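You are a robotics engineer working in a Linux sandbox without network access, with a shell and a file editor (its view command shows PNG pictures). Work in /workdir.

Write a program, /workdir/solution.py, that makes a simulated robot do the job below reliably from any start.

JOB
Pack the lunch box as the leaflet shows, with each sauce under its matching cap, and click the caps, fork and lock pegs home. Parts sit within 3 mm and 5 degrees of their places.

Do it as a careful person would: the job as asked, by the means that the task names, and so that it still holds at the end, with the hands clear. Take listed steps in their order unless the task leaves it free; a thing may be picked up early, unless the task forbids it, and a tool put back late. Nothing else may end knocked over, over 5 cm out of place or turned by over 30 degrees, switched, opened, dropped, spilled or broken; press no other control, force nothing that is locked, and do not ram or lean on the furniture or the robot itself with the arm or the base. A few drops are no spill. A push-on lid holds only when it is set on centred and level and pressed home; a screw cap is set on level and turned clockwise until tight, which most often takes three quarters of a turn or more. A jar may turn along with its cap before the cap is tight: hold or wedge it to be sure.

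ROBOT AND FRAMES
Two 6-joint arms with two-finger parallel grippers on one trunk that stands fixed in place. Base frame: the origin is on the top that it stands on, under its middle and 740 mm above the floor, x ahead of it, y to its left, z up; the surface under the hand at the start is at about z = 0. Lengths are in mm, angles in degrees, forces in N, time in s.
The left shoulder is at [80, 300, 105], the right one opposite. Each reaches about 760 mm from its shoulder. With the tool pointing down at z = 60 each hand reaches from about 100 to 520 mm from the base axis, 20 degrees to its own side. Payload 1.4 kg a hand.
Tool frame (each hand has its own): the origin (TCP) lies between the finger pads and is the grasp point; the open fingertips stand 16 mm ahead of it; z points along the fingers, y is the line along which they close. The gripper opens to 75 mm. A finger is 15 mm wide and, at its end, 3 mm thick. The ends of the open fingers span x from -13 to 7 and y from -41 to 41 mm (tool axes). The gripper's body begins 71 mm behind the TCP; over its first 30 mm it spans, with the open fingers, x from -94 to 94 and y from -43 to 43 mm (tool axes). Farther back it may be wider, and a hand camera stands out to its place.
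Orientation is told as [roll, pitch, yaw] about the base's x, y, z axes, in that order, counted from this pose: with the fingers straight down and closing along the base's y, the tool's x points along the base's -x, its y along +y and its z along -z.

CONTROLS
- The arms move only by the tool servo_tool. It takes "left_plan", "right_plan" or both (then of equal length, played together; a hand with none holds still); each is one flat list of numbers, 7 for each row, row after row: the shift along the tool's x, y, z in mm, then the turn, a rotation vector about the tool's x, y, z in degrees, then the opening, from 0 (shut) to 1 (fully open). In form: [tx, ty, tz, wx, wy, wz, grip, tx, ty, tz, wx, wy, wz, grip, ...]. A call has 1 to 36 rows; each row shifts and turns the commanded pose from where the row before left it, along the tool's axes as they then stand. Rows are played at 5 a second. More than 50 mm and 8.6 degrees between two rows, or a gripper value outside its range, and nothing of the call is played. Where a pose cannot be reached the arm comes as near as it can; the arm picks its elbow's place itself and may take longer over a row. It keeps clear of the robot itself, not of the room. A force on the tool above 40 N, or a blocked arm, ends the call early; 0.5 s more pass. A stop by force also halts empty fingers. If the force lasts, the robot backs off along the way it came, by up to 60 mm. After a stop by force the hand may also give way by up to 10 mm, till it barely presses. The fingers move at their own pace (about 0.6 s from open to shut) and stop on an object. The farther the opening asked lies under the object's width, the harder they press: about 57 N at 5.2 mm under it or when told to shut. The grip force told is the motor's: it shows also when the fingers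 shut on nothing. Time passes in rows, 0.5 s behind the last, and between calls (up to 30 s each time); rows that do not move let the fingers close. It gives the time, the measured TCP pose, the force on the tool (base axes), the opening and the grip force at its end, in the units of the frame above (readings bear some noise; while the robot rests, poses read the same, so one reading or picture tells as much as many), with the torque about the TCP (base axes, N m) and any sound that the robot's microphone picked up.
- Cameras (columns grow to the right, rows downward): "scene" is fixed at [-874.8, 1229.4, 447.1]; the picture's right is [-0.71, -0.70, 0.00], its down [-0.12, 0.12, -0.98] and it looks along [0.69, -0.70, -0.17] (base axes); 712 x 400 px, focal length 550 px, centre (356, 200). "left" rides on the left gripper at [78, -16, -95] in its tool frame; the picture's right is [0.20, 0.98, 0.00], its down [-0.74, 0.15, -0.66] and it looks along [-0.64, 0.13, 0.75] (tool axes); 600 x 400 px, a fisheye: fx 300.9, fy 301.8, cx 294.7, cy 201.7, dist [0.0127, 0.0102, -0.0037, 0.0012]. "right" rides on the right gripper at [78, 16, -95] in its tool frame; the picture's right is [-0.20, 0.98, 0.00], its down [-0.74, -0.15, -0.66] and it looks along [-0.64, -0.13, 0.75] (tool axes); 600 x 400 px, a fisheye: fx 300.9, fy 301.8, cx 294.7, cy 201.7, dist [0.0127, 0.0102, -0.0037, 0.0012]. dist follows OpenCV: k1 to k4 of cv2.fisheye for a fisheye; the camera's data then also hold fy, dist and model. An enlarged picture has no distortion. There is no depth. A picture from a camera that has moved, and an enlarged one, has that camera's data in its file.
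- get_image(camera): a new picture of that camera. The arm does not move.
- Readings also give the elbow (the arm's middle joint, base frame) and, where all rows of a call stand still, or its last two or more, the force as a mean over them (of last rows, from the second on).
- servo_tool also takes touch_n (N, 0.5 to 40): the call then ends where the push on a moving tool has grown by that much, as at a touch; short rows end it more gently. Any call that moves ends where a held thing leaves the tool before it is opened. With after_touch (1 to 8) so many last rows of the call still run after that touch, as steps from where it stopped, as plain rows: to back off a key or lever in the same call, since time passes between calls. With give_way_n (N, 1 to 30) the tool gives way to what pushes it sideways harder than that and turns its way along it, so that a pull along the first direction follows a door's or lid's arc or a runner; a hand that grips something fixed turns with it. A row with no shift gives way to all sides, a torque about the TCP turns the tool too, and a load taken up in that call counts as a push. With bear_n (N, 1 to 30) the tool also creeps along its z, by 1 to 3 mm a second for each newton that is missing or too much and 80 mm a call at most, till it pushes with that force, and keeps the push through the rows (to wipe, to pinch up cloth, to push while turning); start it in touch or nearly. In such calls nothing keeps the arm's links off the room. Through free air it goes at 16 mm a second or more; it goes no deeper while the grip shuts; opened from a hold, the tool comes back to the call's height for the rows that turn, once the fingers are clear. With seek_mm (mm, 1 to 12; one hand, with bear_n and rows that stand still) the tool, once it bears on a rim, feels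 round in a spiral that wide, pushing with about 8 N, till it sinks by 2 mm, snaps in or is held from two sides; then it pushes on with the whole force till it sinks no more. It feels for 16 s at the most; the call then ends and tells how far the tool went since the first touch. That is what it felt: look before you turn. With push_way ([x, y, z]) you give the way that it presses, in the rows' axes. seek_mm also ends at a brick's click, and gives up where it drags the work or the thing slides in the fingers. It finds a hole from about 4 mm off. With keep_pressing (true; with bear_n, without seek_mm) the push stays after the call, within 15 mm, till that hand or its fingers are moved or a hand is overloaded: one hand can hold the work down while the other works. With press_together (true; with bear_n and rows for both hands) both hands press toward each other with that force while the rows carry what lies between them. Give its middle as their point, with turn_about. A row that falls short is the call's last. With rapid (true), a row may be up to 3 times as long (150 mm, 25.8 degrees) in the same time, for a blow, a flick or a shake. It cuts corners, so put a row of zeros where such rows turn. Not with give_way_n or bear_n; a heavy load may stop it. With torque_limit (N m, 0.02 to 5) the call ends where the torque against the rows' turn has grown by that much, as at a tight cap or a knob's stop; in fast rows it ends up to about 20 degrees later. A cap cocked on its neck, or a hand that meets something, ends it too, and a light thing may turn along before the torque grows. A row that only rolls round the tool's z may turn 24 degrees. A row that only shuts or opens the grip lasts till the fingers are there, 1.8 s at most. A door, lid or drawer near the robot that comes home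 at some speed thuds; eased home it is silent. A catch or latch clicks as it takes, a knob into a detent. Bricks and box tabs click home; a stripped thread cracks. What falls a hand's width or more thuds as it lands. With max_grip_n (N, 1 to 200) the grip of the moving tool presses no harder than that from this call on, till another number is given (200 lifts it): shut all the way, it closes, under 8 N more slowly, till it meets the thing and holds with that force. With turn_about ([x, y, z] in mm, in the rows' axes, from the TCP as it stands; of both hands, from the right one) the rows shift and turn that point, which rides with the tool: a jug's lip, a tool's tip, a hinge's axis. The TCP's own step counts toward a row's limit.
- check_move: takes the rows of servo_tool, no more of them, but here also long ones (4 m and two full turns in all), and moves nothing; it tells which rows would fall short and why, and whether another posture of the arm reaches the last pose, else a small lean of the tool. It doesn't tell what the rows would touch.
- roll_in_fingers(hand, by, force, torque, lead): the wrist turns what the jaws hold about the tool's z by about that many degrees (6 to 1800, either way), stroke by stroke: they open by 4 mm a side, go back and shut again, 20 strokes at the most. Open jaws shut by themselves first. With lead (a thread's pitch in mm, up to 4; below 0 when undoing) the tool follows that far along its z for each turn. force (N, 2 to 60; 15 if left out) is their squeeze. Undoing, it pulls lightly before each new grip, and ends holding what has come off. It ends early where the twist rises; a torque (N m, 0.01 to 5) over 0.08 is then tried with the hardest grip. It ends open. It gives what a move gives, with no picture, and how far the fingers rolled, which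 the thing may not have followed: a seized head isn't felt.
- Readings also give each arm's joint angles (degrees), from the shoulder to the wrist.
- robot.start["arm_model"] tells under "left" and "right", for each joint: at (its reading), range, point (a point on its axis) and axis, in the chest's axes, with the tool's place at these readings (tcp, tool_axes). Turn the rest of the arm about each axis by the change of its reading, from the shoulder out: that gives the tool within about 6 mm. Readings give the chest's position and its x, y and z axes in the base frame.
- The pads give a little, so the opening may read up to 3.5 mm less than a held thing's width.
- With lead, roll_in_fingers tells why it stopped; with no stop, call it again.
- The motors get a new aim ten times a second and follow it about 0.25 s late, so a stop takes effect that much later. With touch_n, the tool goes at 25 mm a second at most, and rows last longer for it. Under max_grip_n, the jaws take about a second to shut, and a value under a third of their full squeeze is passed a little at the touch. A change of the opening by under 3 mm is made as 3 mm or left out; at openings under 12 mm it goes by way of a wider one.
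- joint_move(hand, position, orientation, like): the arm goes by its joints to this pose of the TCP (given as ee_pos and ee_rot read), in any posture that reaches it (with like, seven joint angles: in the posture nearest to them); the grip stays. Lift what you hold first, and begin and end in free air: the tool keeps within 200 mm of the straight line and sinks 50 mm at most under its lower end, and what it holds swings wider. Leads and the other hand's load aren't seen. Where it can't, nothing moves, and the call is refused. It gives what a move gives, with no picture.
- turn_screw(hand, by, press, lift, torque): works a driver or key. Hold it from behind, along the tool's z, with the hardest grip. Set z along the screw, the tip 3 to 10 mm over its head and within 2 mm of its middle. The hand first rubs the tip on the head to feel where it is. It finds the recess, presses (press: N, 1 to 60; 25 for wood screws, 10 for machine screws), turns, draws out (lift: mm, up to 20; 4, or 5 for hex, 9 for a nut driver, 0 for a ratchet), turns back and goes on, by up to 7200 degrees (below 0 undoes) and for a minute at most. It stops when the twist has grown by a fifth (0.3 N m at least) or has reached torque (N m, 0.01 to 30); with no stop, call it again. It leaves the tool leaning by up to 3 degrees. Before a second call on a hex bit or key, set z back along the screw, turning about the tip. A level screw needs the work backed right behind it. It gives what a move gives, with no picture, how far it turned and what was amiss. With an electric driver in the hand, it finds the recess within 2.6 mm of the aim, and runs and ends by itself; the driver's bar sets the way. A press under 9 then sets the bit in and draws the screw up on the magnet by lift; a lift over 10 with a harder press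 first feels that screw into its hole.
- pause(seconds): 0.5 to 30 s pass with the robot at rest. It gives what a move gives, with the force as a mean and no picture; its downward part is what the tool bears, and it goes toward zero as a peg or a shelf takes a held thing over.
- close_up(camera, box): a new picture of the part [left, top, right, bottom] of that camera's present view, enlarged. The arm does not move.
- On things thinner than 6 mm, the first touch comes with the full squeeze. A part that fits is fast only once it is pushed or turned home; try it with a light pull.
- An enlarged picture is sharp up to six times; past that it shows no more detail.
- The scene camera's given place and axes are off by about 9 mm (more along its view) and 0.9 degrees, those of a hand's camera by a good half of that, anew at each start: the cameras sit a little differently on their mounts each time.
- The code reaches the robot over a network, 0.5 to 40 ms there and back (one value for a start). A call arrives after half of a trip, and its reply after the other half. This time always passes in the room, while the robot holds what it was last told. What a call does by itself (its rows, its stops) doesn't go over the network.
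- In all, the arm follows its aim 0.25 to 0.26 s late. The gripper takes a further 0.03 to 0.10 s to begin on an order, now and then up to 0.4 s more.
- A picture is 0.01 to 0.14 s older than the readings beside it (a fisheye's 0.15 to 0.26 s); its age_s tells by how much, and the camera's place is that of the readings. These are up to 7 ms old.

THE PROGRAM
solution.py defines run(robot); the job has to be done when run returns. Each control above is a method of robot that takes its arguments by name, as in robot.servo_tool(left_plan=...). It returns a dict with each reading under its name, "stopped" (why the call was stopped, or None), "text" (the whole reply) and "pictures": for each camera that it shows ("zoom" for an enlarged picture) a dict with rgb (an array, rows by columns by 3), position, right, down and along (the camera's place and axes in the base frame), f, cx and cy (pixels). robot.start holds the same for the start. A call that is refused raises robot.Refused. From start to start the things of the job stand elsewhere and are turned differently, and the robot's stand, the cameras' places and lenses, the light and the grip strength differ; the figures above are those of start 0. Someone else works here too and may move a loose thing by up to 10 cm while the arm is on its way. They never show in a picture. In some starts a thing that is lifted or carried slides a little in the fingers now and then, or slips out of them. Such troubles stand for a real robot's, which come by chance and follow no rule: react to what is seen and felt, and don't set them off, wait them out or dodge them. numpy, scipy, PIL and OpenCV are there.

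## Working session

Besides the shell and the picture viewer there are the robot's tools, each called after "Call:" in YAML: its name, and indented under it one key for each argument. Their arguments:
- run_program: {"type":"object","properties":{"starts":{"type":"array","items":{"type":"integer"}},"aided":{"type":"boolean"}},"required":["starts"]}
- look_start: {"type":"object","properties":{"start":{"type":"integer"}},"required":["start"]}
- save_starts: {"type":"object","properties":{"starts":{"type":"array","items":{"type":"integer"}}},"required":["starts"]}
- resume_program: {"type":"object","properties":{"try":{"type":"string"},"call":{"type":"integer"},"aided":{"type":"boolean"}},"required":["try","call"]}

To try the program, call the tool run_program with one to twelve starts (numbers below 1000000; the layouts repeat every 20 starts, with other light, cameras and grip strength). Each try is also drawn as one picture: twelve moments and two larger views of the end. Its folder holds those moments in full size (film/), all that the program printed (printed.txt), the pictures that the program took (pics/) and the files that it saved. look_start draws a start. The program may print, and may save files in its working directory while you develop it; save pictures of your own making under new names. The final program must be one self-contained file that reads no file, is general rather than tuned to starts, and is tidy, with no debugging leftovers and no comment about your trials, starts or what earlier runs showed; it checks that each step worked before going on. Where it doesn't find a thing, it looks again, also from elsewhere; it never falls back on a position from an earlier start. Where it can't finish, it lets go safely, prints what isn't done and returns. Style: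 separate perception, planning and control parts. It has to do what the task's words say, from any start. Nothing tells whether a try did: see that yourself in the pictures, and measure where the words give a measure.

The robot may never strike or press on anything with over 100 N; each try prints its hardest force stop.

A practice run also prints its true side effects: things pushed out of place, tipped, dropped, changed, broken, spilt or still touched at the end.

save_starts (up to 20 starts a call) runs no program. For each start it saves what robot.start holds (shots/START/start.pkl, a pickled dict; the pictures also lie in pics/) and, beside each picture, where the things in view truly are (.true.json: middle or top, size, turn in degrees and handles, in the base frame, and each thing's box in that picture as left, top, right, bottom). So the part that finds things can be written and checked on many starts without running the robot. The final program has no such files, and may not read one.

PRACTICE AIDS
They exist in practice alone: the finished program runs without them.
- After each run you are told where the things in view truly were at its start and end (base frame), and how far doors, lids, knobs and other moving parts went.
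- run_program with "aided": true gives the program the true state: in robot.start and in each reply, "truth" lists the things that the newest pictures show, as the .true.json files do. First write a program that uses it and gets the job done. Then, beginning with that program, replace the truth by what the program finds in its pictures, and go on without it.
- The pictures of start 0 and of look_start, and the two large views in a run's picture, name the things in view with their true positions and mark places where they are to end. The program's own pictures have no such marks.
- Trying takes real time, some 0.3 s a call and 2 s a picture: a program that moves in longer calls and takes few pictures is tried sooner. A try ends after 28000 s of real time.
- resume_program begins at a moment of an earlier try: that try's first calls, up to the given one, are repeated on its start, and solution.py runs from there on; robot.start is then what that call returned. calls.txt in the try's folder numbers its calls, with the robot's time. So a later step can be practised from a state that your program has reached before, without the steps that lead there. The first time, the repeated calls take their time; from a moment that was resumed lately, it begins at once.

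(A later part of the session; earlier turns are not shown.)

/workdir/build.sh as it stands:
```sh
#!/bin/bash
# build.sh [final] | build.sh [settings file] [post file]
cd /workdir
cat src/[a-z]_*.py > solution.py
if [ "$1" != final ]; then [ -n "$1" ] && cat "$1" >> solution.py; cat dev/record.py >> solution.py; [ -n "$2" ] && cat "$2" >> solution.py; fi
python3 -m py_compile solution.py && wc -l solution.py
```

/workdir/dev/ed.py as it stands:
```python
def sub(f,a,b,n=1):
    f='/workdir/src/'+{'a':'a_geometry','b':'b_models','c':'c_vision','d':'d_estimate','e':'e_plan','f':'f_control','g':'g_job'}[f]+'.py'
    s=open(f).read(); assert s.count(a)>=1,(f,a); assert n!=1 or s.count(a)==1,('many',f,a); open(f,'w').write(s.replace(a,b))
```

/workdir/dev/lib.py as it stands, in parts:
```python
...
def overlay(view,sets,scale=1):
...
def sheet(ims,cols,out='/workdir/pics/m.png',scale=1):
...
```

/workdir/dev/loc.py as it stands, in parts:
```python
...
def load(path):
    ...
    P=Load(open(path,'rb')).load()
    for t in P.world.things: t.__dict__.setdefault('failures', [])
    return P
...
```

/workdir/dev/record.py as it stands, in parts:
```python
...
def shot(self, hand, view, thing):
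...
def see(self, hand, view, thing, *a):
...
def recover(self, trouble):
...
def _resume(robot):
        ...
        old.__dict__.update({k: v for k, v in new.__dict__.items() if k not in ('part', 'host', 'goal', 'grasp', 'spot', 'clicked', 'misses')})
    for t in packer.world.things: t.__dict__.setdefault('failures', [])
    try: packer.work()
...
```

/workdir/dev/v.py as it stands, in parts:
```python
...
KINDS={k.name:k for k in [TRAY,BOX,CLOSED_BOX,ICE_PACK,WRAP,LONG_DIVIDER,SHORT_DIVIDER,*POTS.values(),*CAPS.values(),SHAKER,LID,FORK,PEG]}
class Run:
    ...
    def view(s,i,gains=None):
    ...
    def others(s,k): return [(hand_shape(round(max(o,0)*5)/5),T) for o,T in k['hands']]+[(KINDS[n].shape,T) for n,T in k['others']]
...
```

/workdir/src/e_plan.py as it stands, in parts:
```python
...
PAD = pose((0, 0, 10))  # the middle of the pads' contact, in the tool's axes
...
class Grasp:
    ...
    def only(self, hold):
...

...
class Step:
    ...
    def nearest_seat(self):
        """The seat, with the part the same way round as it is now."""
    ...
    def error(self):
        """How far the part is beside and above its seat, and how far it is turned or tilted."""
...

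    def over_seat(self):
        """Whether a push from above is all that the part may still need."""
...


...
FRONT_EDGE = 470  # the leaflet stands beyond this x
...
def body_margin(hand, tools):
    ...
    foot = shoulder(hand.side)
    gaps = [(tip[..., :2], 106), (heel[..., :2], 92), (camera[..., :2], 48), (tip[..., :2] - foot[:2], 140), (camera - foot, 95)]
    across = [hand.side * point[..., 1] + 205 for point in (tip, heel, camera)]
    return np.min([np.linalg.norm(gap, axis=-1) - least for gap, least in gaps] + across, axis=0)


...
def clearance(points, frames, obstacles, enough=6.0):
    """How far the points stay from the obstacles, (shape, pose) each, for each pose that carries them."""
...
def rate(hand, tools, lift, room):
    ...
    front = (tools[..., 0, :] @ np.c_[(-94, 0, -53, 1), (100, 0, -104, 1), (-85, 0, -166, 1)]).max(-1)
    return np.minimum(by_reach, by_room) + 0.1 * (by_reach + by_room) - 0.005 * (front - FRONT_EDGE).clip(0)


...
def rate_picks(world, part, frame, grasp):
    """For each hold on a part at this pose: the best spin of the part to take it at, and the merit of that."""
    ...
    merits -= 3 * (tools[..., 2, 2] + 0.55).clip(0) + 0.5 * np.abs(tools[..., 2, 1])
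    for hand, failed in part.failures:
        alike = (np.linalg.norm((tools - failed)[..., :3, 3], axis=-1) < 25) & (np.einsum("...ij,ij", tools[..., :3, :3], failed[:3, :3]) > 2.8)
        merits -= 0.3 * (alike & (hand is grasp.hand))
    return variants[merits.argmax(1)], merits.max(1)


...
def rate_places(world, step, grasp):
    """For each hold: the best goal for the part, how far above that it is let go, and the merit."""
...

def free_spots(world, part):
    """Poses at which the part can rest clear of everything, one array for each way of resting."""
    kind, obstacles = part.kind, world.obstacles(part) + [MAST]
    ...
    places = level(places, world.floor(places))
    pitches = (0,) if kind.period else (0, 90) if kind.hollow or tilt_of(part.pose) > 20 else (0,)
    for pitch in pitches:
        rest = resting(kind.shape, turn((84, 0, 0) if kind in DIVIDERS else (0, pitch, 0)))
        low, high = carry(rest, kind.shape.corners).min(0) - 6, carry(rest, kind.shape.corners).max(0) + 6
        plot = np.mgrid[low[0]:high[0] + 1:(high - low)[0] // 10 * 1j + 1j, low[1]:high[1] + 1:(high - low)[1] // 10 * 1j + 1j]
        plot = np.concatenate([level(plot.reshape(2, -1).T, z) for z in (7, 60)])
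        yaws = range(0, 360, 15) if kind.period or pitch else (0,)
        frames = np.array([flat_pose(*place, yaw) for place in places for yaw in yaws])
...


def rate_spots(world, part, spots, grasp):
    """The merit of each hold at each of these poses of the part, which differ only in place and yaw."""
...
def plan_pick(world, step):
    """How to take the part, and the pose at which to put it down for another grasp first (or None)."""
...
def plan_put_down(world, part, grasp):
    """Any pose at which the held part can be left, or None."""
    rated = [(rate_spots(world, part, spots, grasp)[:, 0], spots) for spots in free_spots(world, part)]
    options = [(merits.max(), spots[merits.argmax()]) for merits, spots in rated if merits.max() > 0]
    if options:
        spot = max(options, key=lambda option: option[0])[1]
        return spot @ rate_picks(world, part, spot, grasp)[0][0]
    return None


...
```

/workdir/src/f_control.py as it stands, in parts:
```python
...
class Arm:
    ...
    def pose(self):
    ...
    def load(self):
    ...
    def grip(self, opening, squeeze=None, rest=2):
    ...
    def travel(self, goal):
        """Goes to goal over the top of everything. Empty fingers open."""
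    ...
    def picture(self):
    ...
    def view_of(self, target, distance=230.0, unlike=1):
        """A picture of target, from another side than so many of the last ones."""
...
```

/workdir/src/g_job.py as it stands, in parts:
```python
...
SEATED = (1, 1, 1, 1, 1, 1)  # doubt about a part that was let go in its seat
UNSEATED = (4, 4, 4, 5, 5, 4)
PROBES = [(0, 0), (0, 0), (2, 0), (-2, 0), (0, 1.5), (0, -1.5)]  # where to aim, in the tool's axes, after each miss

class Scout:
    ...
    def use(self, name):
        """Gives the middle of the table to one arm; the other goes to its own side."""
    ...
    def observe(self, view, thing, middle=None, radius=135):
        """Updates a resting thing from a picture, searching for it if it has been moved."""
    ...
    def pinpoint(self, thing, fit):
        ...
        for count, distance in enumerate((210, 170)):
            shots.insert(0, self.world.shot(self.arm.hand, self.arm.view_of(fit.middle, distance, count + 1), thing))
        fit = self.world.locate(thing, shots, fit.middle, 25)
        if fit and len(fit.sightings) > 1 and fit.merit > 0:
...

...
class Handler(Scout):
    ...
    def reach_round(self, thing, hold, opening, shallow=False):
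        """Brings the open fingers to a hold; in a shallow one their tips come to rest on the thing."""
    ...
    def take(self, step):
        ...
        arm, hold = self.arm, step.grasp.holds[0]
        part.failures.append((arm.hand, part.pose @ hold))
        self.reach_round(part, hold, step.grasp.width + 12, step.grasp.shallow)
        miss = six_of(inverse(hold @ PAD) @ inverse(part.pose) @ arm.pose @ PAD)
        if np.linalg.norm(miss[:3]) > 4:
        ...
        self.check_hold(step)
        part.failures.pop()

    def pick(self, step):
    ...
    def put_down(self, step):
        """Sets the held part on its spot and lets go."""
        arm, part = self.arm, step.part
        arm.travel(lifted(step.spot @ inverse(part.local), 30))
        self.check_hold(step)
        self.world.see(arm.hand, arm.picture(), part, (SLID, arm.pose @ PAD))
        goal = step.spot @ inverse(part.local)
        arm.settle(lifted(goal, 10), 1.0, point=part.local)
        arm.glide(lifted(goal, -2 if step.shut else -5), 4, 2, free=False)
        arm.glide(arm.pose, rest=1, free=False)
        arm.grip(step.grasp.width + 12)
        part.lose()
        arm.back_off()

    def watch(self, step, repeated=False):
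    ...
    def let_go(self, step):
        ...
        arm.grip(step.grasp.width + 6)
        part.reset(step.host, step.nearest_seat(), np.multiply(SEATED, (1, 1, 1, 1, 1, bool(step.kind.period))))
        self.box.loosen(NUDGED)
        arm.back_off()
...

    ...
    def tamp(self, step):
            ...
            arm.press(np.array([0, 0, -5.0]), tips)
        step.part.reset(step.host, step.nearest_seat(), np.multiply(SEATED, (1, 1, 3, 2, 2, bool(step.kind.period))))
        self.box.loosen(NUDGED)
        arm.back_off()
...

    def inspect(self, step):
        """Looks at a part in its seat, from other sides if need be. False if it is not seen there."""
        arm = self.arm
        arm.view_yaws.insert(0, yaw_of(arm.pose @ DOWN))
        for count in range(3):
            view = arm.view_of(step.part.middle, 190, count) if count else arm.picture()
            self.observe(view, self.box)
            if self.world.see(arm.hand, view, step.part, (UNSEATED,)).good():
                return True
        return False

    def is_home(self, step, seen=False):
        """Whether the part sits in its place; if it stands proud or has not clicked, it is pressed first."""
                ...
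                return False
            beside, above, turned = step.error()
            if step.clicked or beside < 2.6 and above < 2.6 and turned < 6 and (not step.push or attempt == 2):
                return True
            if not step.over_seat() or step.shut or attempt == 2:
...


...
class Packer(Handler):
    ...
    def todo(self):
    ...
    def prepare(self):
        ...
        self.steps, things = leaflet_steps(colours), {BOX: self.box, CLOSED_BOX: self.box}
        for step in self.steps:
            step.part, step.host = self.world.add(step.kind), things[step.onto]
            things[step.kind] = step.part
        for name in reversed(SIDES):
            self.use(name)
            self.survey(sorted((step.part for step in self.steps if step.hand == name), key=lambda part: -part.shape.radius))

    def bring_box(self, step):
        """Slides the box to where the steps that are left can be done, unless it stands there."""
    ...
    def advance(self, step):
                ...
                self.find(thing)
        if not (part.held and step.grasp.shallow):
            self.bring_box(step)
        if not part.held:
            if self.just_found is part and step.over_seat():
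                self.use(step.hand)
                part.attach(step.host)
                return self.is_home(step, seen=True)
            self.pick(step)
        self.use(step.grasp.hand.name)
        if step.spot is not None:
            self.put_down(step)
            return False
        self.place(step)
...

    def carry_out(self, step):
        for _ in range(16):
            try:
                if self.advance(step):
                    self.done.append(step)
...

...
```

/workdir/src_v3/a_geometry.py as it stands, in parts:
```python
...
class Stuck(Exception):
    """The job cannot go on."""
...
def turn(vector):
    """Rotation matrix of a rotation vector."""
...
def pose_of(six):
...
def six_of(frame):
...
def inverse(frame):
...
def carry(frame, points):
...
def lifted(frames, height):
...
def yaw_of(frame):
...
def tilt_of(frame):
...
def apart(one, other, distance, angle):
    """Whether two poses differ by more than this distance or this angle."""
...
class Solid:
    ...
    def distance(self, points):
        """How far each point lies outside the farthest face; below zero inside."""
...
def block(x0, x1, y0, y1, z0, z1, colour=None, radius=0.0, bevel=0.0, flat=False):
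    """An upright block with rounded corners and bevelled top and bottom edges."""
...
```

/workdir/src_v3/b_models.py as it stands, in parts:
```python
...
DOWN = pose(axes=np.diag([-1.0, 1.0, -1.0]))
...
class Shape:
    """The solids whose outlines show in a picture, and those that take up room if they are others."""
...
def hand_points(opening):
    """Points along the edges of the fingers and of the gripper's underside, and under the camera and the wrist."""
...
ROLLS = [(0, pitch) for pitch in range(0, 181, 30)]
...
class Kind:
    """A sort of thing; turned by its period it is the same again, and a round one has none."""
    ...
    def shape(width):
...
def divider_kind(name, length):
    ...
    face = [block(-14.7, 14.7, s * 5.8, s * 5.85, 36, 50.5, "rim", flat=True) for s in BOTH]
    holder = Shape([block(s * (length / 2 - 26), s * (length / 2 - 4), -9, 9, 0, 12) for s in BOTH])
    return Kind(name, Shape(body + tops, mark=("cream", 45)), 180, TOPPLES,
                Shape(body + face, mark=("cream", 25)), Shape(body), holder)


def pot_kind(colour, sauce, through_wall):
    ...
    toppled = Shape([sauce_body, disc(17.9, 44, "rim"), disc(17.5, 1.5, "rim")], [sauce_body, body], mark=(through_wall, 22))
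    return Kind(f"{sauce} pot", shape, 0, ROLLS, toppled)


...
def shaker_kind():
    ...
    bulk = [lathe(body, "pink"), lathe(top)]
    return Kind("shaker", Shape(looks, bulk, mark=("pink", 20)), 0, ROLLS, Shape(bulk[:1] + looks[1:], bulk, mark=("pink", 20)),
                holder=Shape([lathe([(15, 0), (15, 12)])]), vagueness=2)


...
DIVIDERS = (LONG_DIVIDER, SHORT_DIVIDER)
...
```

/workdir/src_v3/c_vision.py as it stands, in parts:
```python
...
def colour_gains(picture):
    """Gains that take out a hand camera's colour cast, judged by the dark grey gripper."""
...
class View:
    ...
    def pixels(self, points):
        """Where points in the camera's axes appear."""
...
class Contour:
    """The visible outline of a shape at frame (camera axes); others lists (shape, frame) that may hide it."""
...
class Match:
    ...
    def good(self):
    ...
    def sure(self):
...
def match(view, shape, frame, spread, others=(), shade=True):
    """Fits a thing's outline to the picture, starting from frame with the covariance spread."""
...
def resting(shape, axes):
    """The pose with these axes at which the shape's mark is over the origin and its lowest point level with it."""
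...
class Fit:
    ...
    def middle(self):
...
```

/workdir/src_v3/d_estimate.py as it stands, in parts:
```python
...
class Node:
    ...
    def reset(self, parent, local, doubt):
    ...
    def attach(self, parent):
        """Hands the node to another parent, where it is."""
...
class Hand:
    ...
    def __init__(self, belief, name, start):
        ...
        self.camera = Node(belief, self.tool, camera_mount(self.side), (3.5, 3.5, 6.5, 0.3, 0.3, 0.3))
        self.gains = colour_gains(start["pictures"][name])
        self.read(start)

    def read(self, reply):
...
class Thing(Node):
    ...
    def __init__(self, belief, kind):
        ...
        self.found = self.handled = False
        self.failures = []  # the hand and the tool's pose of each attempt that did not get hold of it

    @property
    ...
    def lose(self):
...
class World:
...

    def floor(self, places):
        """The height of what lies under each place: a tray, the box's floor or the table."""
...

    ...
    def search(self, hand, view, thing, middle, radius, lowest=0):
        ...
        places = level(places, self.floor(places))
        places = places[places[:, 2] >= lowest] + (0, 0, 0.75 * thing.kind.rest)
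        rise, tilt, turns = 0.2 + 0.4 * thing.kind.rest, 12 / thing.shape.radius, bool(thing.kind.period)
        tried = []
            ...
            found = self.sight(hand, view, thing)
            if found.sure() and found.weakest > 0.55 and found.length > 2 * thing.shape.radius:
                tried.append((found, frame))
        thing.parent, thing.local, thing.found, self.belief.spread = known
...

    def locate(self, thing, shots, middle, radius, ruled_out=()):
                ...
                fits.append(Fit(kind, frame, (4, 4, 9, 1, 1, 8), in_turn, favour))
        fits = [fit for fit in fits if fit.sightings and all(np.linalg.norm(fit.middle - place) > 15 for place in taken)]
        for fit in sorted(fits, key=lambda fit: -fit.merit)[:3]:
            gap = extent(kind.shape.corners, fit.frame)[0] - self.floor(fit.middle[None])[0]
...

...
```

```bash
cd /workdir; cat > dev/hb.py <<'EOF'
"""hb.py runs: how the in-hand looks shift the dividers along the tool's x"""
from v import *
for a in sys.argv[1:]:
  for d in sorted(glob.glob(f'/workdir/runs/{a}*')):
    L,N=pickle.load(open(d+'/log.pkl','rb'))
    for name in ('long divider','short divider'):
        out=[]
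        for i,aa,k in N:
            if aa[0]=='sight' and aa[1]==name and k['held']:
                tool=k['hands'][0 if k['hand']=='left' else 1][1]
                mid=lambda F:carry(inverse(tool)@F,(0,0,45))
                if not out or out[-1][0]!=i: out.append((i,mid(k['frame'])[0],mid(k['frame']@pose_of(k['change']))[0],k['support']))
        print(d.split('/')[-1],name[:5],' '.join(f"{i}:{a:.1f}>{b:.1f}" for i,a,b,s in out[:4]))
EOF
cd dev; OMP_NUM_THREADS=1 python3 hb.py 023 024 025 026 034; python3 bias.py 023 024 025 026 034
```

```text
023_start2 long  148:-0.7>-2.1 154:-2.1>-2.3
023_start2 short 179:-0.6>-0.3 183:-0.4>-0.2 189:-0.4>-0.2 193:-0.4>-0.2
023_start3 long  
023_start3 short 
023_start4 long  161:-0.8>-1.4 168:-1.4>-1.6 173:-1.7>-1.4
023_start4 short 
023_start5 long  160:-1.3>-1.7 166:-1.7>-2.0
023_start5 short 197:0.0>0.8 202:0.7>1.1
024_start2 long  
024_start2 short 
025_start2 long  
025_start2 short 
026_start4 long  165:0.3>-1.6 171:-1.5>-1.8 177:-1.5>-1.9
026_start4 short 201:0.2>-0.2 206:-0.2>-0.0 209:-0.2>-0.1
034_start6 long  133:0.2>-0.1 138:-0.1>-0.6
034_start6 short 170:-0.1>0.9 175:0.9>0.9
034_start7 long  354:-0.6>-1.0 360:-1.0>-1.2
034_start7 short 386:-0.0>0.6 391:0.6>0.5 415:0.3>2.3 423:4.7>4.8
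034_start8 long  145:0.0>-0.7 150:-0.7>-1.1 153:-0.7>-0.9 158:-1.5>-1.6
034_start8 short 221:0.0>0.4 226:0.3>0.7 231:0.3>0.7Traceback (most recent call last):
  File "/workdir/dev/bias.py", line 7, in <module>
    for line in open(d+'/trace.txt'):
                ~~~~^^^^^^^^^^^^^^^^
FileNotFoundError: [Errno 2] No such file or directory: '/workdir/runs/023_start2/trace.txt'
```

```bash
cd /workdir/dev; cat > hv.py <<'EOF'
from v import *
ims=[]
for run,i in [('026_start4',165),('034_start8',145),('034_start7',354),('034_start6',170)]:
    R=Run(run);v=R.view(i)
    n,k=[x for x in R.S[i] if x[1]['held']][0]
    sh=KINDS[n].in_hand
    sets=[]
    for F,col in ((k['frame'],(255,0,255)),(k['frame']@pose_of(k['change']),(255,255,0))):
        c=Contour(v,sh,F,R.others(k));sets.append((c.pixels,col))
    im=overlay(v,sets,3)
    c=(3*v.pixels(carry(k['frame'],(0,0,45)))).astype(int)
    ims.append(im[max(c[1]-330,0):max(c[1]-330,0)+560,c[0]-200:c[0]+200]);print(k['change'].round(1))
sheet(ims,4)
EOF
OMP_NUM_THREADS=1 python3 hv.py
```

```text
[ 0.8 -0.1  1.5 -0.1  1.   0.1]
[ 0.4  0.4  0.   0.1  0.4 -0. ]
[ 0.6 -0.   0.2 -0.2 -0.3  0. ]
[ 0.9 -0.  -3.2  0.1 -2.   0.1]
```

View /workdir/pics/m.png

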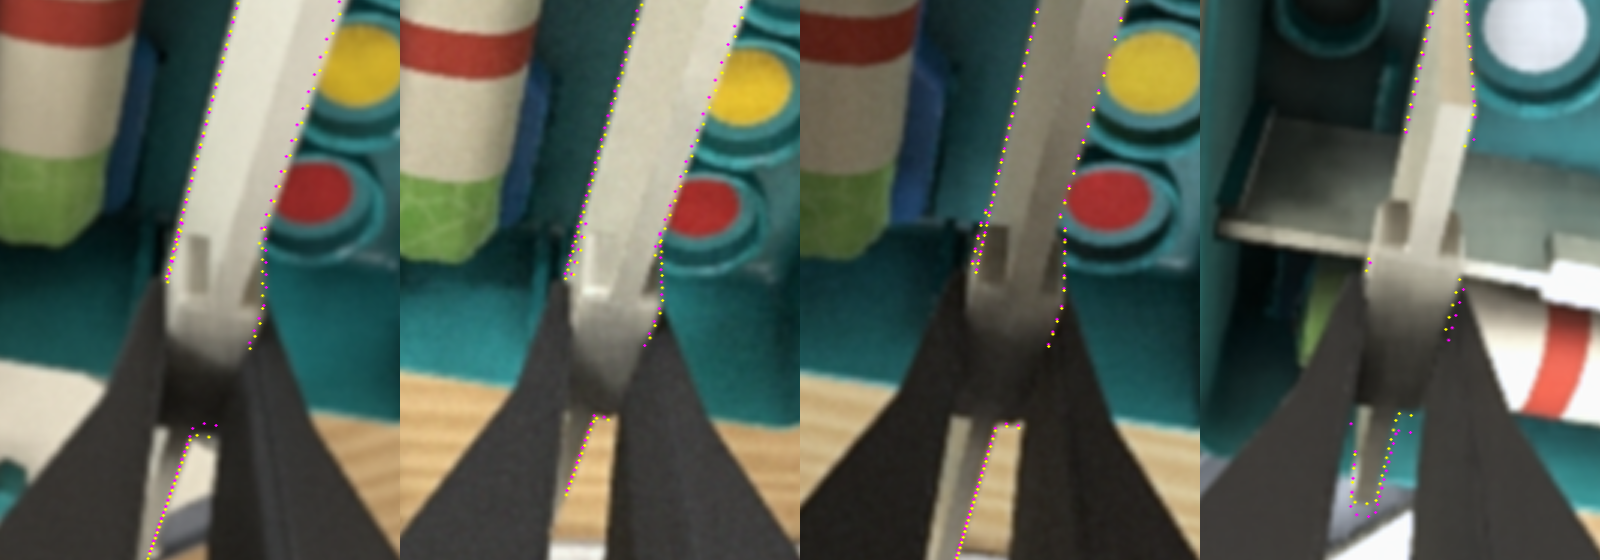

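```bash
cd /workdir/dev; python3 bias.py 026 034; grep -A12 "long divider@" ../runs/034_start8/trace.txt | cut -c1-150 | head -24;  grep -A8 "long divider@" ../runs/034_start6/trace.txt | cut -c1-150 | head -9; grep -A8 "long divider@" ../runs/034_start7/trace.txt | cut -c1-150 | head -9
```

```text
026_start4 long  [ 1.4  0.1 -0.5] short [ 1.3 -0.2 -0.4] lid [-0.   0.8 -0.7] fork [-0.   0.5  0.9]
034_start6 long  [0.2 0.6 0.2] short [-0.1  0.6 -0.5] lid [-0.6 -0.1 -1. ] fork [-0.9  0.1 -0.6]
034_start7 long  [ 1.   0.1 -0.6] short [-0.1  0.8 -0.7]
034_start8 long  [ 2.5 -0.4  0.6] short [ 0.7 -0.1  0. ] lid [ 0.3  1.1 -1.2] fork [-1.  -0.8 -1.5]
[2@132] long divider@141 left 0.93/345 yaw 91 lean 12 roll 0 w 11.2 F 26.7
  see@145 0.95/166 0.98/499 0.98/499 chg [0.4 0.4 0.0 0.1 0.4 -0.0] off [0.9 1.5 76.1 0.0 -0.5 -0.0]
  see@150 0.90/154 0.99/487 0.99/487 chg [0.5 0.1 -0.2 0.0 0.0 0.0] off [0.1 0.5 66.4 -0.1 0.0 -0.1]
  down@152 [-0.9 1.3 53.9 0.6 0.3 0.1] F [0.9, -0.2, 2.9] 
  see@153 1.00/157 0.98/495 0.98/495 chg [-3.2 0.1 -0.4 -0.1 5.4 -0.1] off [1.9 1.0 53.6 0.8 -5.1 0.0]
TROUBLE@153 the long divider does not go in
[2@156]   see@158 0.98/157 0.99/504 0.99/504 chg [0.3 0.0 -0.2 -0.1 -0.2 -0.0] off [1.0 -0.6 76.1 0.3 -0.3 -0.1]
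  see@162 0.98/157 0.99/504 0.99/504 chg [0.3 0.0 -0.1 -0.0 -0.1 -0.0] off [-0.7 0.6 66.6 -0.0 0.2 -0.1]
  see@168 0.96/156 0.99/493 0.99/493 chg [0.2 -0.0 -0.0 -0.0 -0.1 -0.0] off [-0.2 0.7 66.5 0.1 0.2 -0.1]
  down@170 [-0.9 1.2 53.8 0.4 0.4 0.0] F [0.7, -0.2, 3.6] 
  see@171 0.93/152 0.97/479 0.97/479 chg [-3.3 0.1 -0.2 -0.1 4.7 -0.0] off [2.1 0.9 53.9 0.5 -4.3 0.1]
TROUBLE@171 the long divider does not go in
[2@174]   see@176 0.90/148 0.99/500 0.99/500 chg [-1.8 -0.3 1.3 0.0 -0.2 -0.0] off [1.7 -1.0 79.4 -0.1 0.1 -0.1]
[2@118] long divider@130 left 0.92/369 yaw -90 lean -6 roll 0 w 11.1 F 26.5
  see@133 0.96/165 0.99/501 0.99/501 chg [0.0 -0.4 -0.7 -0.5 -0.3 0.1] off [2.6 1.4 76.0 0.6 -0.2 0.2]
  see@138 0.98/166 0.99/484 0.99/484 chg [-0.5 -0.0 -0.4 0.0 0.0 0.0] off [-0.3 -0.6 65.8 -0.0 0.0 0.0]
  down@146 [-0.6 0.5 -0.5 -0.1 0.2 0.1] F [-0.9, -2.0, 2.1] 
  set@151 long divider True 0.99/385 [0.0 -0.1 0.6] 
[3@151] short divider@166 left 0.96/206 yaw -90 lean 6 roll 0 w 11.1 F 25.8
  see@170 0.96/97 0.96/564 0.96/564 chg [0.9 -0.0 -3.2 0.1 -2.0 0.1] off [-0.4 2.6 72.3 2.4 -0.3 0.1]
  see@175 0.98/101 0.97/580 0.97/580 chg [0.1 0.0 -0.1 0.1 -0.1 -0.1] off [0.1 -0.6 67.5 -0.2 0.1 -0.1]
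  down@183 [0.0 -0.0 0.9 0.4 0.1 -0.0] F [0.6, -0.3, 5.8] 
[2@341] long divider@351 left 0.94/353 yaw 91 lean 12 roll 0 w 11.3 F 24.4
  see@354 0.94/205 0.96/477 0.96/477 chg [0.6 -0.0 0.2 -0.2 -0.3 0.0] off [2.8 -2.8 77.0 -0.0 0.0 -0.1]
  see@360 0.92/196 0.98/473 0.98/473 chg [0.0 0.0 0.2 0.1 0.2 0.0] off [0.2 0.1 65.6 -0.0 -0.1 -0.1]
  down@368 [-0.4 -0.2 0.7 -0.1 0.1 0.1] F [0.0, 0.0, 3.2] 
  set@373 long divider True 0.96/333 [0.3 0.4 0.5] 
[3@373] short divider@383 left 0.88/195 yaw -89 lean 6 roll 1 w 11.3 F 24.8
  see@386 0.94/95 0.86/508 0.86/508 chg [-0.4 0.5 -0.2 0.6 -0.4 -0.3] off [1.7 -0.3 75.7 0.6 0.4 -0.4]
  see@391 0.96/90 0.88/508 0.88/508 chg [-0.1 -0.1 0.0 -0.1 0.2 -0.1] off [-0.4 -0.4 66.7 0.0 -0.2 0.1]
  down@399 [0.1 0.0 1.5 -0.0 -0.0 -0.3] F [0.1, -0.7, 4.3] 
```

```bash
cd /workdir/dev; cat > hv2.py <<'EOF'
from v import *
def shp(length,h,top):
    return Shape([block(-length/2,length/2,-2.05,2.05,0,50.7,"cream"), block(-h,h,-5.8,5.8,36,top,"cream")])
for run in ['023_start2','023_start4','023_start5','026_start4','034_start6','034_start7','034_start8']:
    R=Run(run)
    for name,length in (('long divider',182),('short divider',73)):
        S=[(i,k) for i in R.S for n,k in R.S[i] if n==name and k['held']]
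        if not S: continue
        out=[]
        for h,top in ((14.7,50.5),(15,51),(15.5,50.7),(16,50.7),(16.5,50.7)):
            i,k=S[0];tool=k['hands'][0 if k['hand']=='left' else 1][1];F=k['frame'];P=k['prior']
            ids=sorted({i for i,_ in S})[:2];v=R.view(i);loc=inverse(tool)@F;x0=carry(loc,(0,0,45))[0]
            for i in ids:
                k=[kk for j,kk in S if j==i][0];tool=k['hands'][0 if k['hand']=='left' else 1][1]
                m=match(R.view(i),shp(length,h,top),tool@loc,P,R.others(k));loc=loc@pose_of(m.change);P=m.spread+np.diag([.3,.1,.3,.2,.5,.2])**2
            out.append(f"{carry(loc,(0,0,0))[0]-carry(inverse(S[0][1]['hands'][0][1])@F,(0,0,0))[0]:5.1f}/{carry(loc,(0,0,45))[0]-x0:4.1f}")
        print(run,name[:5],*out)
EOF
OMP_NUM_THREADS=1 python3 hv2.py
```

```text
023_start2 long   -2.1/-1.7  -2.4/-2.0  -2.5/-2.3  -2.8/-2.7  -3.0/-2.9
023_start2 short   0.4/ 0.4   0.2/-0.2   0.3/-0.3   0.3/-0.5   0.3/-0.7
023_start4 long    0.1/-0.9   0.2/-1.1  -1.0/-1.7  -0.8/-1.7  -1.0/-2.0
023_start5 long   -0.7/-1.0  -0.6/-1.5  -1.3/-1.7  -1.3/-2.1   0.5/-0.3
023_start5 short   1.5/ 1.3   1.2/ 1.5   1.2/ 1.4   1.2/ 1.3   1.1/ 1.4
026_start4 long   -1.0/-2.2  -1.7/-2.5  -1.8/-2.9  -2.0/-3.2  -1.8/-3.4
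026_start4 short  -0.3/-0.1  -0.6/-0.2  -0.2/-0.3   0.1/-0.3  -0.2/-0.0
034_start6 long   -0.7/-1.1  -0.0/-0.6   0.1/ 0.2   0.6/ 0.9   1.0/ 1.1
034_start6 short  -0.7/ 1.0  -0.9/ 1.3  -0.2/ 0.2  -0.3/ 0.4  -0.3/ 0.6
034_start7 long   -0.9/-0.7  -1.0/-1.1  -1.4/-1.0  -1.4/-1.0  -0.8/ 0.2
034_start7 short   0.5/ 0.5   0.1/ 0.8   0.1/ 1.0  -0.1/ 0.9  -0.1/-0.1
034_start8 long   -0.7/-1.3   0.5/-1.1   0.2/-1.1  -0.3/-1.6  -0.9/-1.9
034_start8 short   0.7/ 0.8   0.1/ 1.1   0.7/ 0.3   0.7/ 0.6   0.5/ 0.7
```

```bash
cd /workdir/dev; sed -i 's/for h,top in ((14.7,50.5),(15,51),(15.5,50.7),(16,50.7),(16.5,50.7)):/for h,top in ((14.7,(0,0)),(14,(0,0)),(13.3,(0,0)),(15,(2,0)),(15,(2,1.2)),(15,(3,1.5))):/; s/block(-h,h,-5.8,5.8,36,top,"cream")/block(-h,h,-5.8-.1*(top[0]>0),5.8+.1*(top[0]>0),36,50.6,"cream",*top)/' hv2.py; OMP_NUM_THREADS=1 python3 hv2.py
```

```text
023_start2 long   -2.1/-1.7  -1.8/-1.4  -1.3/-1.0  -1.8/-1.2  -1.0/-0.7  -0.7/-0.3
023_start2 short   0.4/ 0.4   0.5/ 0.5   0.7/ 0.2   0.4/ 0.4   0.6/ 0.2   0.4/ 0.4
023_start4 long    0.2/-0.9  -0.0/-0.8   0.0/-0.3   0.4/-0.3   0.1/-0.4   0.5/ 0.4
023_start5 long   -0.5/-1.0  -0.7/-0.8  -0.1/-0.3  -0.1/-0.3  -0.2/-0.5   0.6/ 0.6
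023_start5 short   1.5/ 1.4   1.3/ 1.3   1.5/ 1.2   1.2/ 1.6   1.5/ 1.1   1.7/ 0.9
026_start4 long   -1.7/-2.2  -0.9/-1.9  -0.7/-1.3  -0.9/-1.3  -0.5/-1.2  -0.3/-0.7
026_start4 short  -0.3/-0.2  -0.4/ 0.1  -0.1/ 0.0  -0.9/ 0.4   0.1/ 0.1   0.2/ 0.1
034_start6 long   -0.6/-1.0  -0.8/-0.8  -0.1/ 0.2  -1.7/-1.3  -0.7/-0.8  -0.3/ 0.1
034_start6 short  -0.7/ 1.0  -0.5/ 0.9  -0.4/ 0.7  -0.8/ 1.1  -0.4/ 0.7  -0.2/ 0.6
034_start7 long   -1.0/-0.5  -0.6/-0.9  -0.6/-0.4  -0.8/-0.3  -0.5/-0.3  -0.0/ 0.1
034_start7 short   0.4/ 0.6   0.6/ 0.4   0.8/ 0.2   0.2/ 0.8   0.8/ 0.3   1.0/ 0.2
034_start8 long   -0.6/-1.3   0.7/-0.2   0.6/-0.1   0.3/-0.5  -0.6/-0.7  -0.3/ 0.1
034_start8 short   0.6/ 0.9   0.8/ 0.9   1.0/ 0.9   0.4/ 1.1   1.0/ 0.8   1.0/ 0.9
```

```bash
cd /workdir; cp -r src src_v4_before; cat > dev/p1.py <<'EOF'
from ed import sub
# 7 divider
sub('b','''Shape(body + face, mark=("cream", 25)), Shape(body), holder)''','''Shape(body + face, mark=("cream", 25)), close_by, holder)''')
sub('b','''    holder = Shape([block(s * (length''','''    close_by = Shape([body[0], block(-15, 15, -5.9, 5.9, 36, 50.6, "cream", 3, 1.5)])
    holder = Shape([block(s * (length''')
sub('g','PROBES = [(0, 0), (0, 0), (2, 0), (-2, 0), (0, 1.5), (0, -1.5)]','PROBES = [(0, 0), (-1.8, 0), (1.8, 0), (0, 0), (0, 1.5), (0, -1.5)]')
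# 4 lies
sub('b','''0, ROLLS, toppled)''','''0, ROLLS[:5], toppled)''')
sub('b','''    return Kind("shaker", Shape(looks, bulk, mark=("pink", 20)), 0, ROLLS, Shape(bulk[:1] + looks[1:], bulk, mark=("pink", 20)),
''','''    toppled = Shape(bulk[:1] + looks[1:], bulk, mark=("pink", 20))
    return Kind("shaker", Shape(looks, bulk, mark=("pink", 20)), 0, ROLLS[:5], toppled,
''')
sub('g','''            shots.insert(0, self.world.shot(self.arm.hand, self.arm.view_of(fit.middle, distance, count + 1), thing))
''','''            view = self.arm.view_of(fit.middle, distance, count + 1)
            if self.observe(view, thing, fit.middle, 45):
                return True
            shots.insert(0, self.world.shot(self.arm.hand, view, thing))
''')
# 3 occupied
sub('d','''    def floor(self, places):''','''    def occupied(self, places, left_out):
        """Whether each place lies well inside one of the other things."""
        depths = [solid.distance(carry(inverse(thing.pose), places))
                  for thing in self.others(left_out) for solid in thing.shape.bulk]
        return np.min(depths + [np.zeros(len(places))], axis=0) < -4

    def floor(self, places):''')
sub('d','''        places = places[places[:, 2] >= lowest] + (0, 0, 0.75 * thing.kind.rest)
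''','''        free = ~self.occupied(places + (0, 0, thing.kind.shape.height / 2), thing)
        places = places[free & (places[:, 2] >= lowest)] + (0, 0, 0.75 * thing.kind.rest)
''')
sub('d','''            if found.sure() and found.weakest > 0.55 and found.length > 2 * thing.shape.radius:
''','''            whole = found.sure() and found.weakest > 0.55 and found.length > 2 * thing.shape.radius
            if whole and not self.occupied(thing.middle[None] + frame[:3, :3] @ found.change[:3], thing)[0]:
''')
sub('d','''        fits = [fit for fit in fits if fit.sightings and all(np.linalg.norm(fit.middle - place) > 15 for place in taken)]
''','''        fits = [fit for fit in fits if fit.sightings and not self.occupied(fit.middle[None], thing)[0]
                and all(np.linalg.norm(fit.middle - place) > 15 for place in taken)]
''')
# 5 failures
sub('d','''        self.failures = []  # the hand and the tool's pose of each attempt that did not get hold of it
''','')
sub('d','''        self.gains = colour_gains(start["pictures"][name])
''','''        self.gains = colour_gains(start["pictures"][name])
        self.failures = []  # poses of the tool at which taking or leaving the present part went wrong
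''')
sub('e','''    for hand, failed in part.failures:
        alike = (np.linalg.norm((tools - failed)[..., :3, 3], axis=-1) < 25) & (np.einsum("...ij,ij", tools[..., :3, :3], failed[:3, :3]) > 2.8)
        merits -= 0.3 * (alike & (hand is grasp.hand))
''','')
sub('e','''    return np.minimum(by_reach, by_room) + 0.1 * (by_reach + by_room) - 0.005 * (front - FRONT_EDGE).clip(0)
''','''    merits = np.minimum(by_reach, by_room) + 0.1 * (by_reach + by_room) - 0.005 * (front - FRONT_EDGE).clip(0)
    for failed in hand.failures:
        near = np.linalg.norm((tools - failed)[..., :3, 3], axis=-1) < 40
        merits -= 0.3 * (near & (np.einsum("...ij,ij", tools[..., :3, :3], failed[:3, :3]) > 2.8))
    return merits
''')
sub('e','''    gaps = [(tip[..., :2], 106), (heel[..., :2], 92), (camera[..., :2], 48), (tip[..., :2] - foot[:2], 140), (camera - foot, 95)]
''','''    gaps = [(tip[..., :2], 106), (heel[..., :2], 92), (camera[..., :2], 48),
            (tip[..., :2] - foot[:2], 140), (heel[..., :2] - foot[:2], 150), (camera - foot, 95)]
''')
sub('e','''def free_spots(world, part):
''','''def ways_to_rest(part):
    """The turns from upright at which the part may be put down."""
    if part.kind in DIVIDERS:
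        return [(84, 0, 0)] + [(0, 0, 0)] * part.held
    return [(0, 0, 0)] + [(0, 90, 0)] * (not part.kind.period and (part.kind.hollow or bool(tilt_of(part.pose) > 20)))


def free_spots(world, part):
''')
sub('e','''    pitches = (0,) if kind.period else (0, 90) if kind.hollow or tilt_of(part.pose) > 20 else (0,)
    for pitch in pitches:
        rest = resting(kind.shape, turn((84, 0, 0) if kind in DIVIDERS else (0, pitch, 0)))
''','''    for way in ways_to_rest(part):
        rest = resting(kind.shape, turn(way))
''')
sub('e','if kind.period or pitch else (0,)','if kind.period or any(way) else (0,)')
sub('e','''    """Any pose at which the held part can be left, or None."""
    rated = [(rate_spots(world, part, spots, grasp)[:, 0], spots) for spots in free_spots(world, part)]
    options = [(merits.max(), spots[merits.argmax()]) for merits, spots in rated if merits.max() > 0]
    if options:
        spot = max(options, key=lambda option: option[0])[1]
        return spot @ rate_picks(world, part, spot, grasp)[0][0]
    return None
''','''    """Any pose at which the held part can be left."""
    grasp = grasp.only(inverse(part.local))
    rated = [(rate_spots(world, part, spots, grasp)[:, 0], spots) for spots in free_spots(world, part)]
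    options = [(merits.max(), spots[merits.argmax()]) for merits, spots in rated if merits.max() > 0]
    if not options:
        raise Stuck(f"there is no place to put the {part.name} down")
    spot = max(options, key=lambda option: option[0])[1]
    return spot @ rate_picks(world, part, spot, grasp)[0][0]


def plan_reach(world, part, grasp):
    """The roll of the hold and the opening that bring the fingers round the part, between what is next to it."""
    options = [(0, 12)] + [(roll, 8) for roll in (0, 4, -4, 7, -7, 10, -10, 14, -14) if not grasp.shallow]
    options = [(PAD @ pose(axes=turn((roll, 0, 0))) @ inverse(PAD), grasp.width + spare) for roll, spare in options]
    rooms = [clearance(hand_points(opening), part.pose @ grasp.holds @ roll, world.obstacles(part), 1.0)[0]
             for roll, opening in options]
    return options[np.argmax(rooms) if max(rooms) > 0 else 0]
''')
sub('g','''        part.failures.append((arm.hand, part.pose @ hold))
        self.reach_round(part, hold, step.grasp.width + 12, step.grasp.shallow)
''','''        roll, opening = plan_reach(self.world, part, step.grasp)
        arm.hand.failures.append(part.pose @ hold)
        self.reach_round(part, hold @ roll, opening, step.grasp.shallow)
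''')
sub('g','''        part.failures.pop()
''','''        arm.hand.failures.pop()
''')
sub('g','''        arm, part = self.arm, step.part
        arm.travel(lifted(step.spot @ inverse(part.local), 30))
''','''        arm, part = self.arm, step.part
        if any(not apart(failed, step.spot @ inverse(part.local), 15, 15) for failed in arm.hand.failures):
            step.spot = plan_put_down(self.world, part, step.grasp)
        arm.hand.failures.append(step.spot @ inverse(part.local))
        arm.travel(lifted(arm.hand.failures[-1], 30))
''')
sub('g','''        arm.grip(step.grasp.width + 12)
        part.lose()
''','''        arm.grip(step.grasp.width + 12)
        arm.hand.failures.pop()
        part.lose()
''')
sub('g','''    def carry_out(self, step):
''','''    def carry_out(self, step):
        for hand in self.world.hands.values():
            hand.failures.clear()
''')
sub('g','''        for step in self.steps:
            if step.part.held:
                with suppress(Trouble):
                    self.use(step.grasp.hand.name)
                    step.spot = plan_put_down(self.world, step.part, step.grasp.only(inverse(step.part.local)))
                    if step.spot is not None:
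                        self.put_down(step)
''','''        for step in self.steps * 4:
            try:
                if step.part.held:
                    self.use(step.grasp.hand.name)
                    step.spot = plan_put_down(self.world, step.part, step.grasp)
                    self.put_down(step)
            except (Stuck, Trouble) as trouble:
                self.arm.recover(trouble)
''')
# 2 order
sub('g','''        if not (part.held and step.grasp.shallow):
            self.bring_box(step)
        if not part.held:
            if self.just_found is part and step.over_seat():
                self.use(step.hand)
                part.attach(step.host)
                return self.is_home(step, seen=True)
            self.pick(step)
''','''        if self.just_found is part and step.over_seat():
            self.use(step.hand)
            part.attach(step.host)
            return self.is_home(step, seen=True)
        if not (part.held and step.grasp.shallow):
            self.bring_box(step)
        if not part.held:
            self.pick(step)
''')
# 1 inspect
sub('e','''    def over_seat(self):''','''    def in_seat(self):
        beside, above, turned = self.error()
        return beside < 2.6 and above < 2.6 and turned < 6

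    def presume_seated(self, doubt):
        """Takes the part to be in its seat."""
        self.part.reset(self.host, self.nearest_seat(), np.multiply(doubt, (1, 1, 1, 1, 1, bool(self.kind.period))))

    def over_seat(self):''')
sub('g','''        part.reset(step.host, step.nearest_seat(), np.multiply(SEATED, (1, 1, 1, 1, 1, bool(step.kind.period))))
''','''        step.presume_seated(SEATED)
''')
sub('g','''        step.part.reset(step.host, step.nearest_seat(), np.multiply(SEATED, (1, 1, 3, 2, 2, bool(step.kind.period))))
''','''        step.presume_seated(TAMPED)
''')
sub('g','''UNSEATED = (4, 4, 4, 5, 5, 4)
''','''TAMPED = (1, 1, 3, 2, 2, 1)
UNSEATED = (4, 4, 4, 5, 5, 4)
''')
sub('g','''        """Looks at a part in its seat, from other sides if need be. False if it is not seen there."""
        arm = self.arm
        arm.view_yaws.insert(0, yaw_of(arm.pose @ DOWN))
        for count in range(3):
            view = arm.view_of(step.part.middle, 190, count) if count else arm.picture()
            self.observe(view, self.box)
            if self.world.see(arm.hand, view, step.part, (UNSEATED,)).good():
                return True
        return False
''','''        """Looks at a part, from other sides too unless it shows in its seat. False if it is not seen near there."""
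        arm, part, shown = self.arm, step.part, None
        arm.view_yaws.insert(0, yaw_of(arm.pose @ DOWN))
        for count in range(3):
            view = arm.view_of(part.middle, 190, count) if count else arm.picture()
            self.observe(view, self.box)
            seen = self.world.see(arm.hand, view, part, (UNSEATED,))
            if step.error()[1] < -2.5:  # one picture tells little of depth, but nothing lies under its seat
                step.presume_seated(SEATED)
                seen = self.world.see(arm.hand, view, part)
            if seen.good() and (step.in_seat() or step.push and step.over_seat()):
                return True
            shown = part.local if seen.good() else shown
            step.presume_seated(SEATED)
        if shown is not None:
            part.reset(step.host, shown, TAMPED)
        return shown is not None
''')
sub('g','''            beside, above, turned = step.error()
            if step.clicked or beside < 2.6 and above < 2.6 and turned < 6 and (not step.push or attempt == 2):
''','''            if step.clicked or step.in_seat() and (not step.push or attempt == 2):
''')
EOF
cd dev; python3 p1.py && cd .. && sed -i "s/    for t in packer.world.things: t.__dict__.setdefault('failures', \[\])/    for t in packer.world.hands.values(): t.__dict__.setdefault('failures', [])/" dev/record.py && sed -i "s/for t in P.world.things: t.__dict__/for t in P.world.hands.values(): t.__dict__/" dev/loc.py && echo VERBOSE=0 > dev/r.py && ./build.sh dev/r.py; cat dev/lib.py | head -20; cat dev/pl.py
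```

```text
2404 solution.py
import sys,pickle,json,time,glob
for _f in sorted(glob.glob('/workdir/src/[a-z]_*.py')):
    exec(compile(open(_f).read(),_f,'exec'))
from PIL import Image
from scipy.optimize import least_squares
np.set_printoptions(precision=2,suppress=True,linewidth=200)
def overlay(view,sets,scale=1):
    im=cv2.resize(view.rgb.clip(0,255).astype(np.uint8),None,fx=scale,fy=scale,interpolation=cv2.INTER_CUBIC)
    for px,col in sets:
        for u,v in px:
            if abs(u)<5000 and abs(v)<5000: cv2.circle(im,(int(((u+.5)*scale-.5)*16),int(((v+.5)*scale-.5)*16)),14,col,-1,cv2.LINE_AA,4)
    return im
def sheet(ims,cols,out='/workdir/pics/m.png',scale=1):
    h=max(i.shape[0] for i in ims);w=max(i.shape[1] for i in ims)
    W=np.zeros((h*((len(ims)+cols-1)//cols),w*cols,3),np.uint8)
    for k,i in enumerate(ims): W[h*(k//cols):h*(k//cols)+i.shape[0],w*(k%cols):w*(k%cols)+i.shape[1]]=i
    if scale!=1: W=cv2.resize(W,None,fx=scale,fy=scale,interpolation=cv2.INTER_AREA)
    Image.fromarray(W).save(out)
def show(view,solids,T,others=(),scale=1):
    c=Contour(view,solids,T,others)
"""offline planner test on the old drop experiment"""
from v import *
from loc import load
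def lean(t): return f"yaw {yaw_of(t @ DOWN):.0f} lean {np.degrees(np.arcsin(-t[2, 0])):.0f} roll {np.degrees(np.arcsin(t[2, 1])):.0f}"
R=Run('024_start2');sel=sys.argv[1:];S=[(i,a[1],k) for i,a,k in R.N if a[0]=='shot']
for g in range(0,len(S),3):
    grp=S[g:g+3];name=grp[0][1]
    if sel and not any(s in name for s in sel): continue
    shots=[]
    for i,_,k in grp:
        P=load(f'{R.dir}/shot{i}.pkl');w=P.world;w.holders=[];th=[t for t in w.things if t.name==name and not t.found][-1]
        for t in w.things: t.handled=False
        hand=w.hands[k['hand']];shots.insert(0,w.shot(hand,R.view(i,k['gains']),th))
    tr=min(grp[-1][2]['truth'],key=lambda t:np.linalg.norm(np.array(t['centre'][:2])-th.pose[:2,3]))
    t0=time.time();f=w.locate(th,shots,np.array(tr['centre']),25);w.adopt(hand,th,f);th.handled=True
    print(name,f'{time.time()-t0:.1f}s m {f.merit:.0f} n {len(f.sightings)}',(th.middle-tr['centre']).round(),f"{tilt_of(th.pose):.0f}/{tr['tilt']}")
    colours=[c for s in P.steps for c in POTS if s.kind is POTS[c]];steps=leaflet_steps(colours)
    for o,n in zip(P.steps,steps): n.part=o.part;n.host=P.box if n.onto is CLOSED_BOX else o.host
    step=[s for s in steps if s.part is th][0]
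    if step.onto in POTS.values(): hs=[s for s in steps if s.part is step.host][0];step.host.reset(P.box,hs.seat,np.zeros(6));step.host.found=True
    for n in range(5):
        t0=time.time()
        try: gr,spot=plan_pick(w,step)
        except Stuck as e: print('   ',e);break
        m=rate_picks(w,th,th.pose,gr)[1][0]
        print(f'    {time.time()-t0:.1f}s {gr.hand.name} m {m:.1f} {lean(th.pose@gr.holds[0])}',end=' ')
        if spot is None:
            go,ri,me=rate_places(w,step,gr);print('-> seat',ri,me,lean(step.host.pose@go[0]@gr.holds[0]));break
        print('->',spot[:3,3].round(),f'{tilt_of(spot):.0f}',lean(spot@gr.holds[0]),f'm {rate_picks(w,th,spot,gr)[1][0]:.1f}');th.reset(None,spot,np.zeros(6))
        if not th.kind.period: th.reframe((0, 0, np.degrees(np.arctan2(th.pose[2, 1], th.pose[2, 0]))))
```

```bash
cd /workdir/dev; cat > p2.py <<'EOF'
from ed import sub
sub('g','''            return self.is_home(step, seen=True)
        if not (part.held''','''            if self.is_home(step, seen=True) or not part.found:
                return part.found
        if not (part.held''')
EOF
python3 p2.py; cat > pk.py <<'EOF'
"""pk.py runs: plan_pick and plan_reach at each checkpoint"""
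from v import *
from loc import load
def lean(t): return f"{yaw_of(t @ DOWN):.0f}/{np.degrees(np.arcsin(-t[2, 0])):.0f}"
for a in sys.argv[1:]:
  for d in sorted(glob.glob(f'/workdir/runs/{a}*')):
    out=[]
    for f in sorted(glob.glob(d+'/ck*.pkl'),key=lambda f:int(f.split('ck')[-1][:-4])):
        P=load(f);step=P.todo[0];w=P.world
        if step.part.held or not step.part.found: continue
        try: gr,spot=plan_pick(w,step)
        except Stuck: out.append('stuck');continue
        roll,op=plan_reach(w,step.part,gr)
        out.append(f"{P.steps.index(step)}:{rate_picks(w,step.part,step.part.pose,gr)[1][0]:.1f},{rate_places(w,step,gr)[2][0] if gr.rises else -9:.1f}"+(f"({six_of(roll)[3]:.0f},{op-gr.width:.0f})" if op-gr.width<12 else '')+('S' if spot is not None else ''))
    print(d.split('/')[-1],*out,flush=True)
EOF
OMP_NUM_THREADS=1 python3 pk.py 026 034
```

```text
026_start4 0:1.0,0.8 1:1.4,1.2 1:1.4,1.2 2:1.4,1.4 3:1.4,1.4 4:1.4,0.9 5:1.4,1.2 6:1.4,1.2 7:1.1,1.4 8:0.9,1.4 9:1.1,1.3 10:1.4,0.9 11:1.4,1.4 12:1.4,0.5 13:1.4,1.0 14:1.4,1.0
034_start6 0:1.3,0.8 1:1.4,1.2 2:1.3,0.8 3:1.1,1.4 4:1.4,1.3 5:1.4,1.3 5:1.0,1.1 5:0.8,1.1 6:1.4,1.1 6:0.4,-9.0(0,8)S 7:0.9,1.2 8:0.9,1.4 9:1.1,1.4 10:1.4,0.5 11:1.4,1.4 12:1.3,0.4 13:1.4,1.0 14:1.4,1.0
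034_start7 0:1.4,0.8 0:0.0,0.5(7,8) 0:0.0,0.7(10,8) 0:0.0,0.7(10,8) 0:0.8,0.5 0:0.0,0.7(10,8) 0:1.2,0.5 1:1.4,1.2 2:1.4,1.4 3:1.4,1.4 3:1.4,1.4 3:1.4,1.4 3:1.4,1.4 4:1.4,1.2 5:1.4,1.3 6:1.4,1.2
034_start8 0:0.9,0.8 1:1.4,1.2 2:1.3,1.4 3:1.4,1.4 4:1.4,0.9 5:1.4,1.2 6:1.4,1.2 7:1.1,1.2 8:1.0,1.4 9:1.1,1.4 10:1.4,1.0 11:1.4,1.4 12:1.4,0.5 13:1.4,0.9 14:1.4,1.0
```

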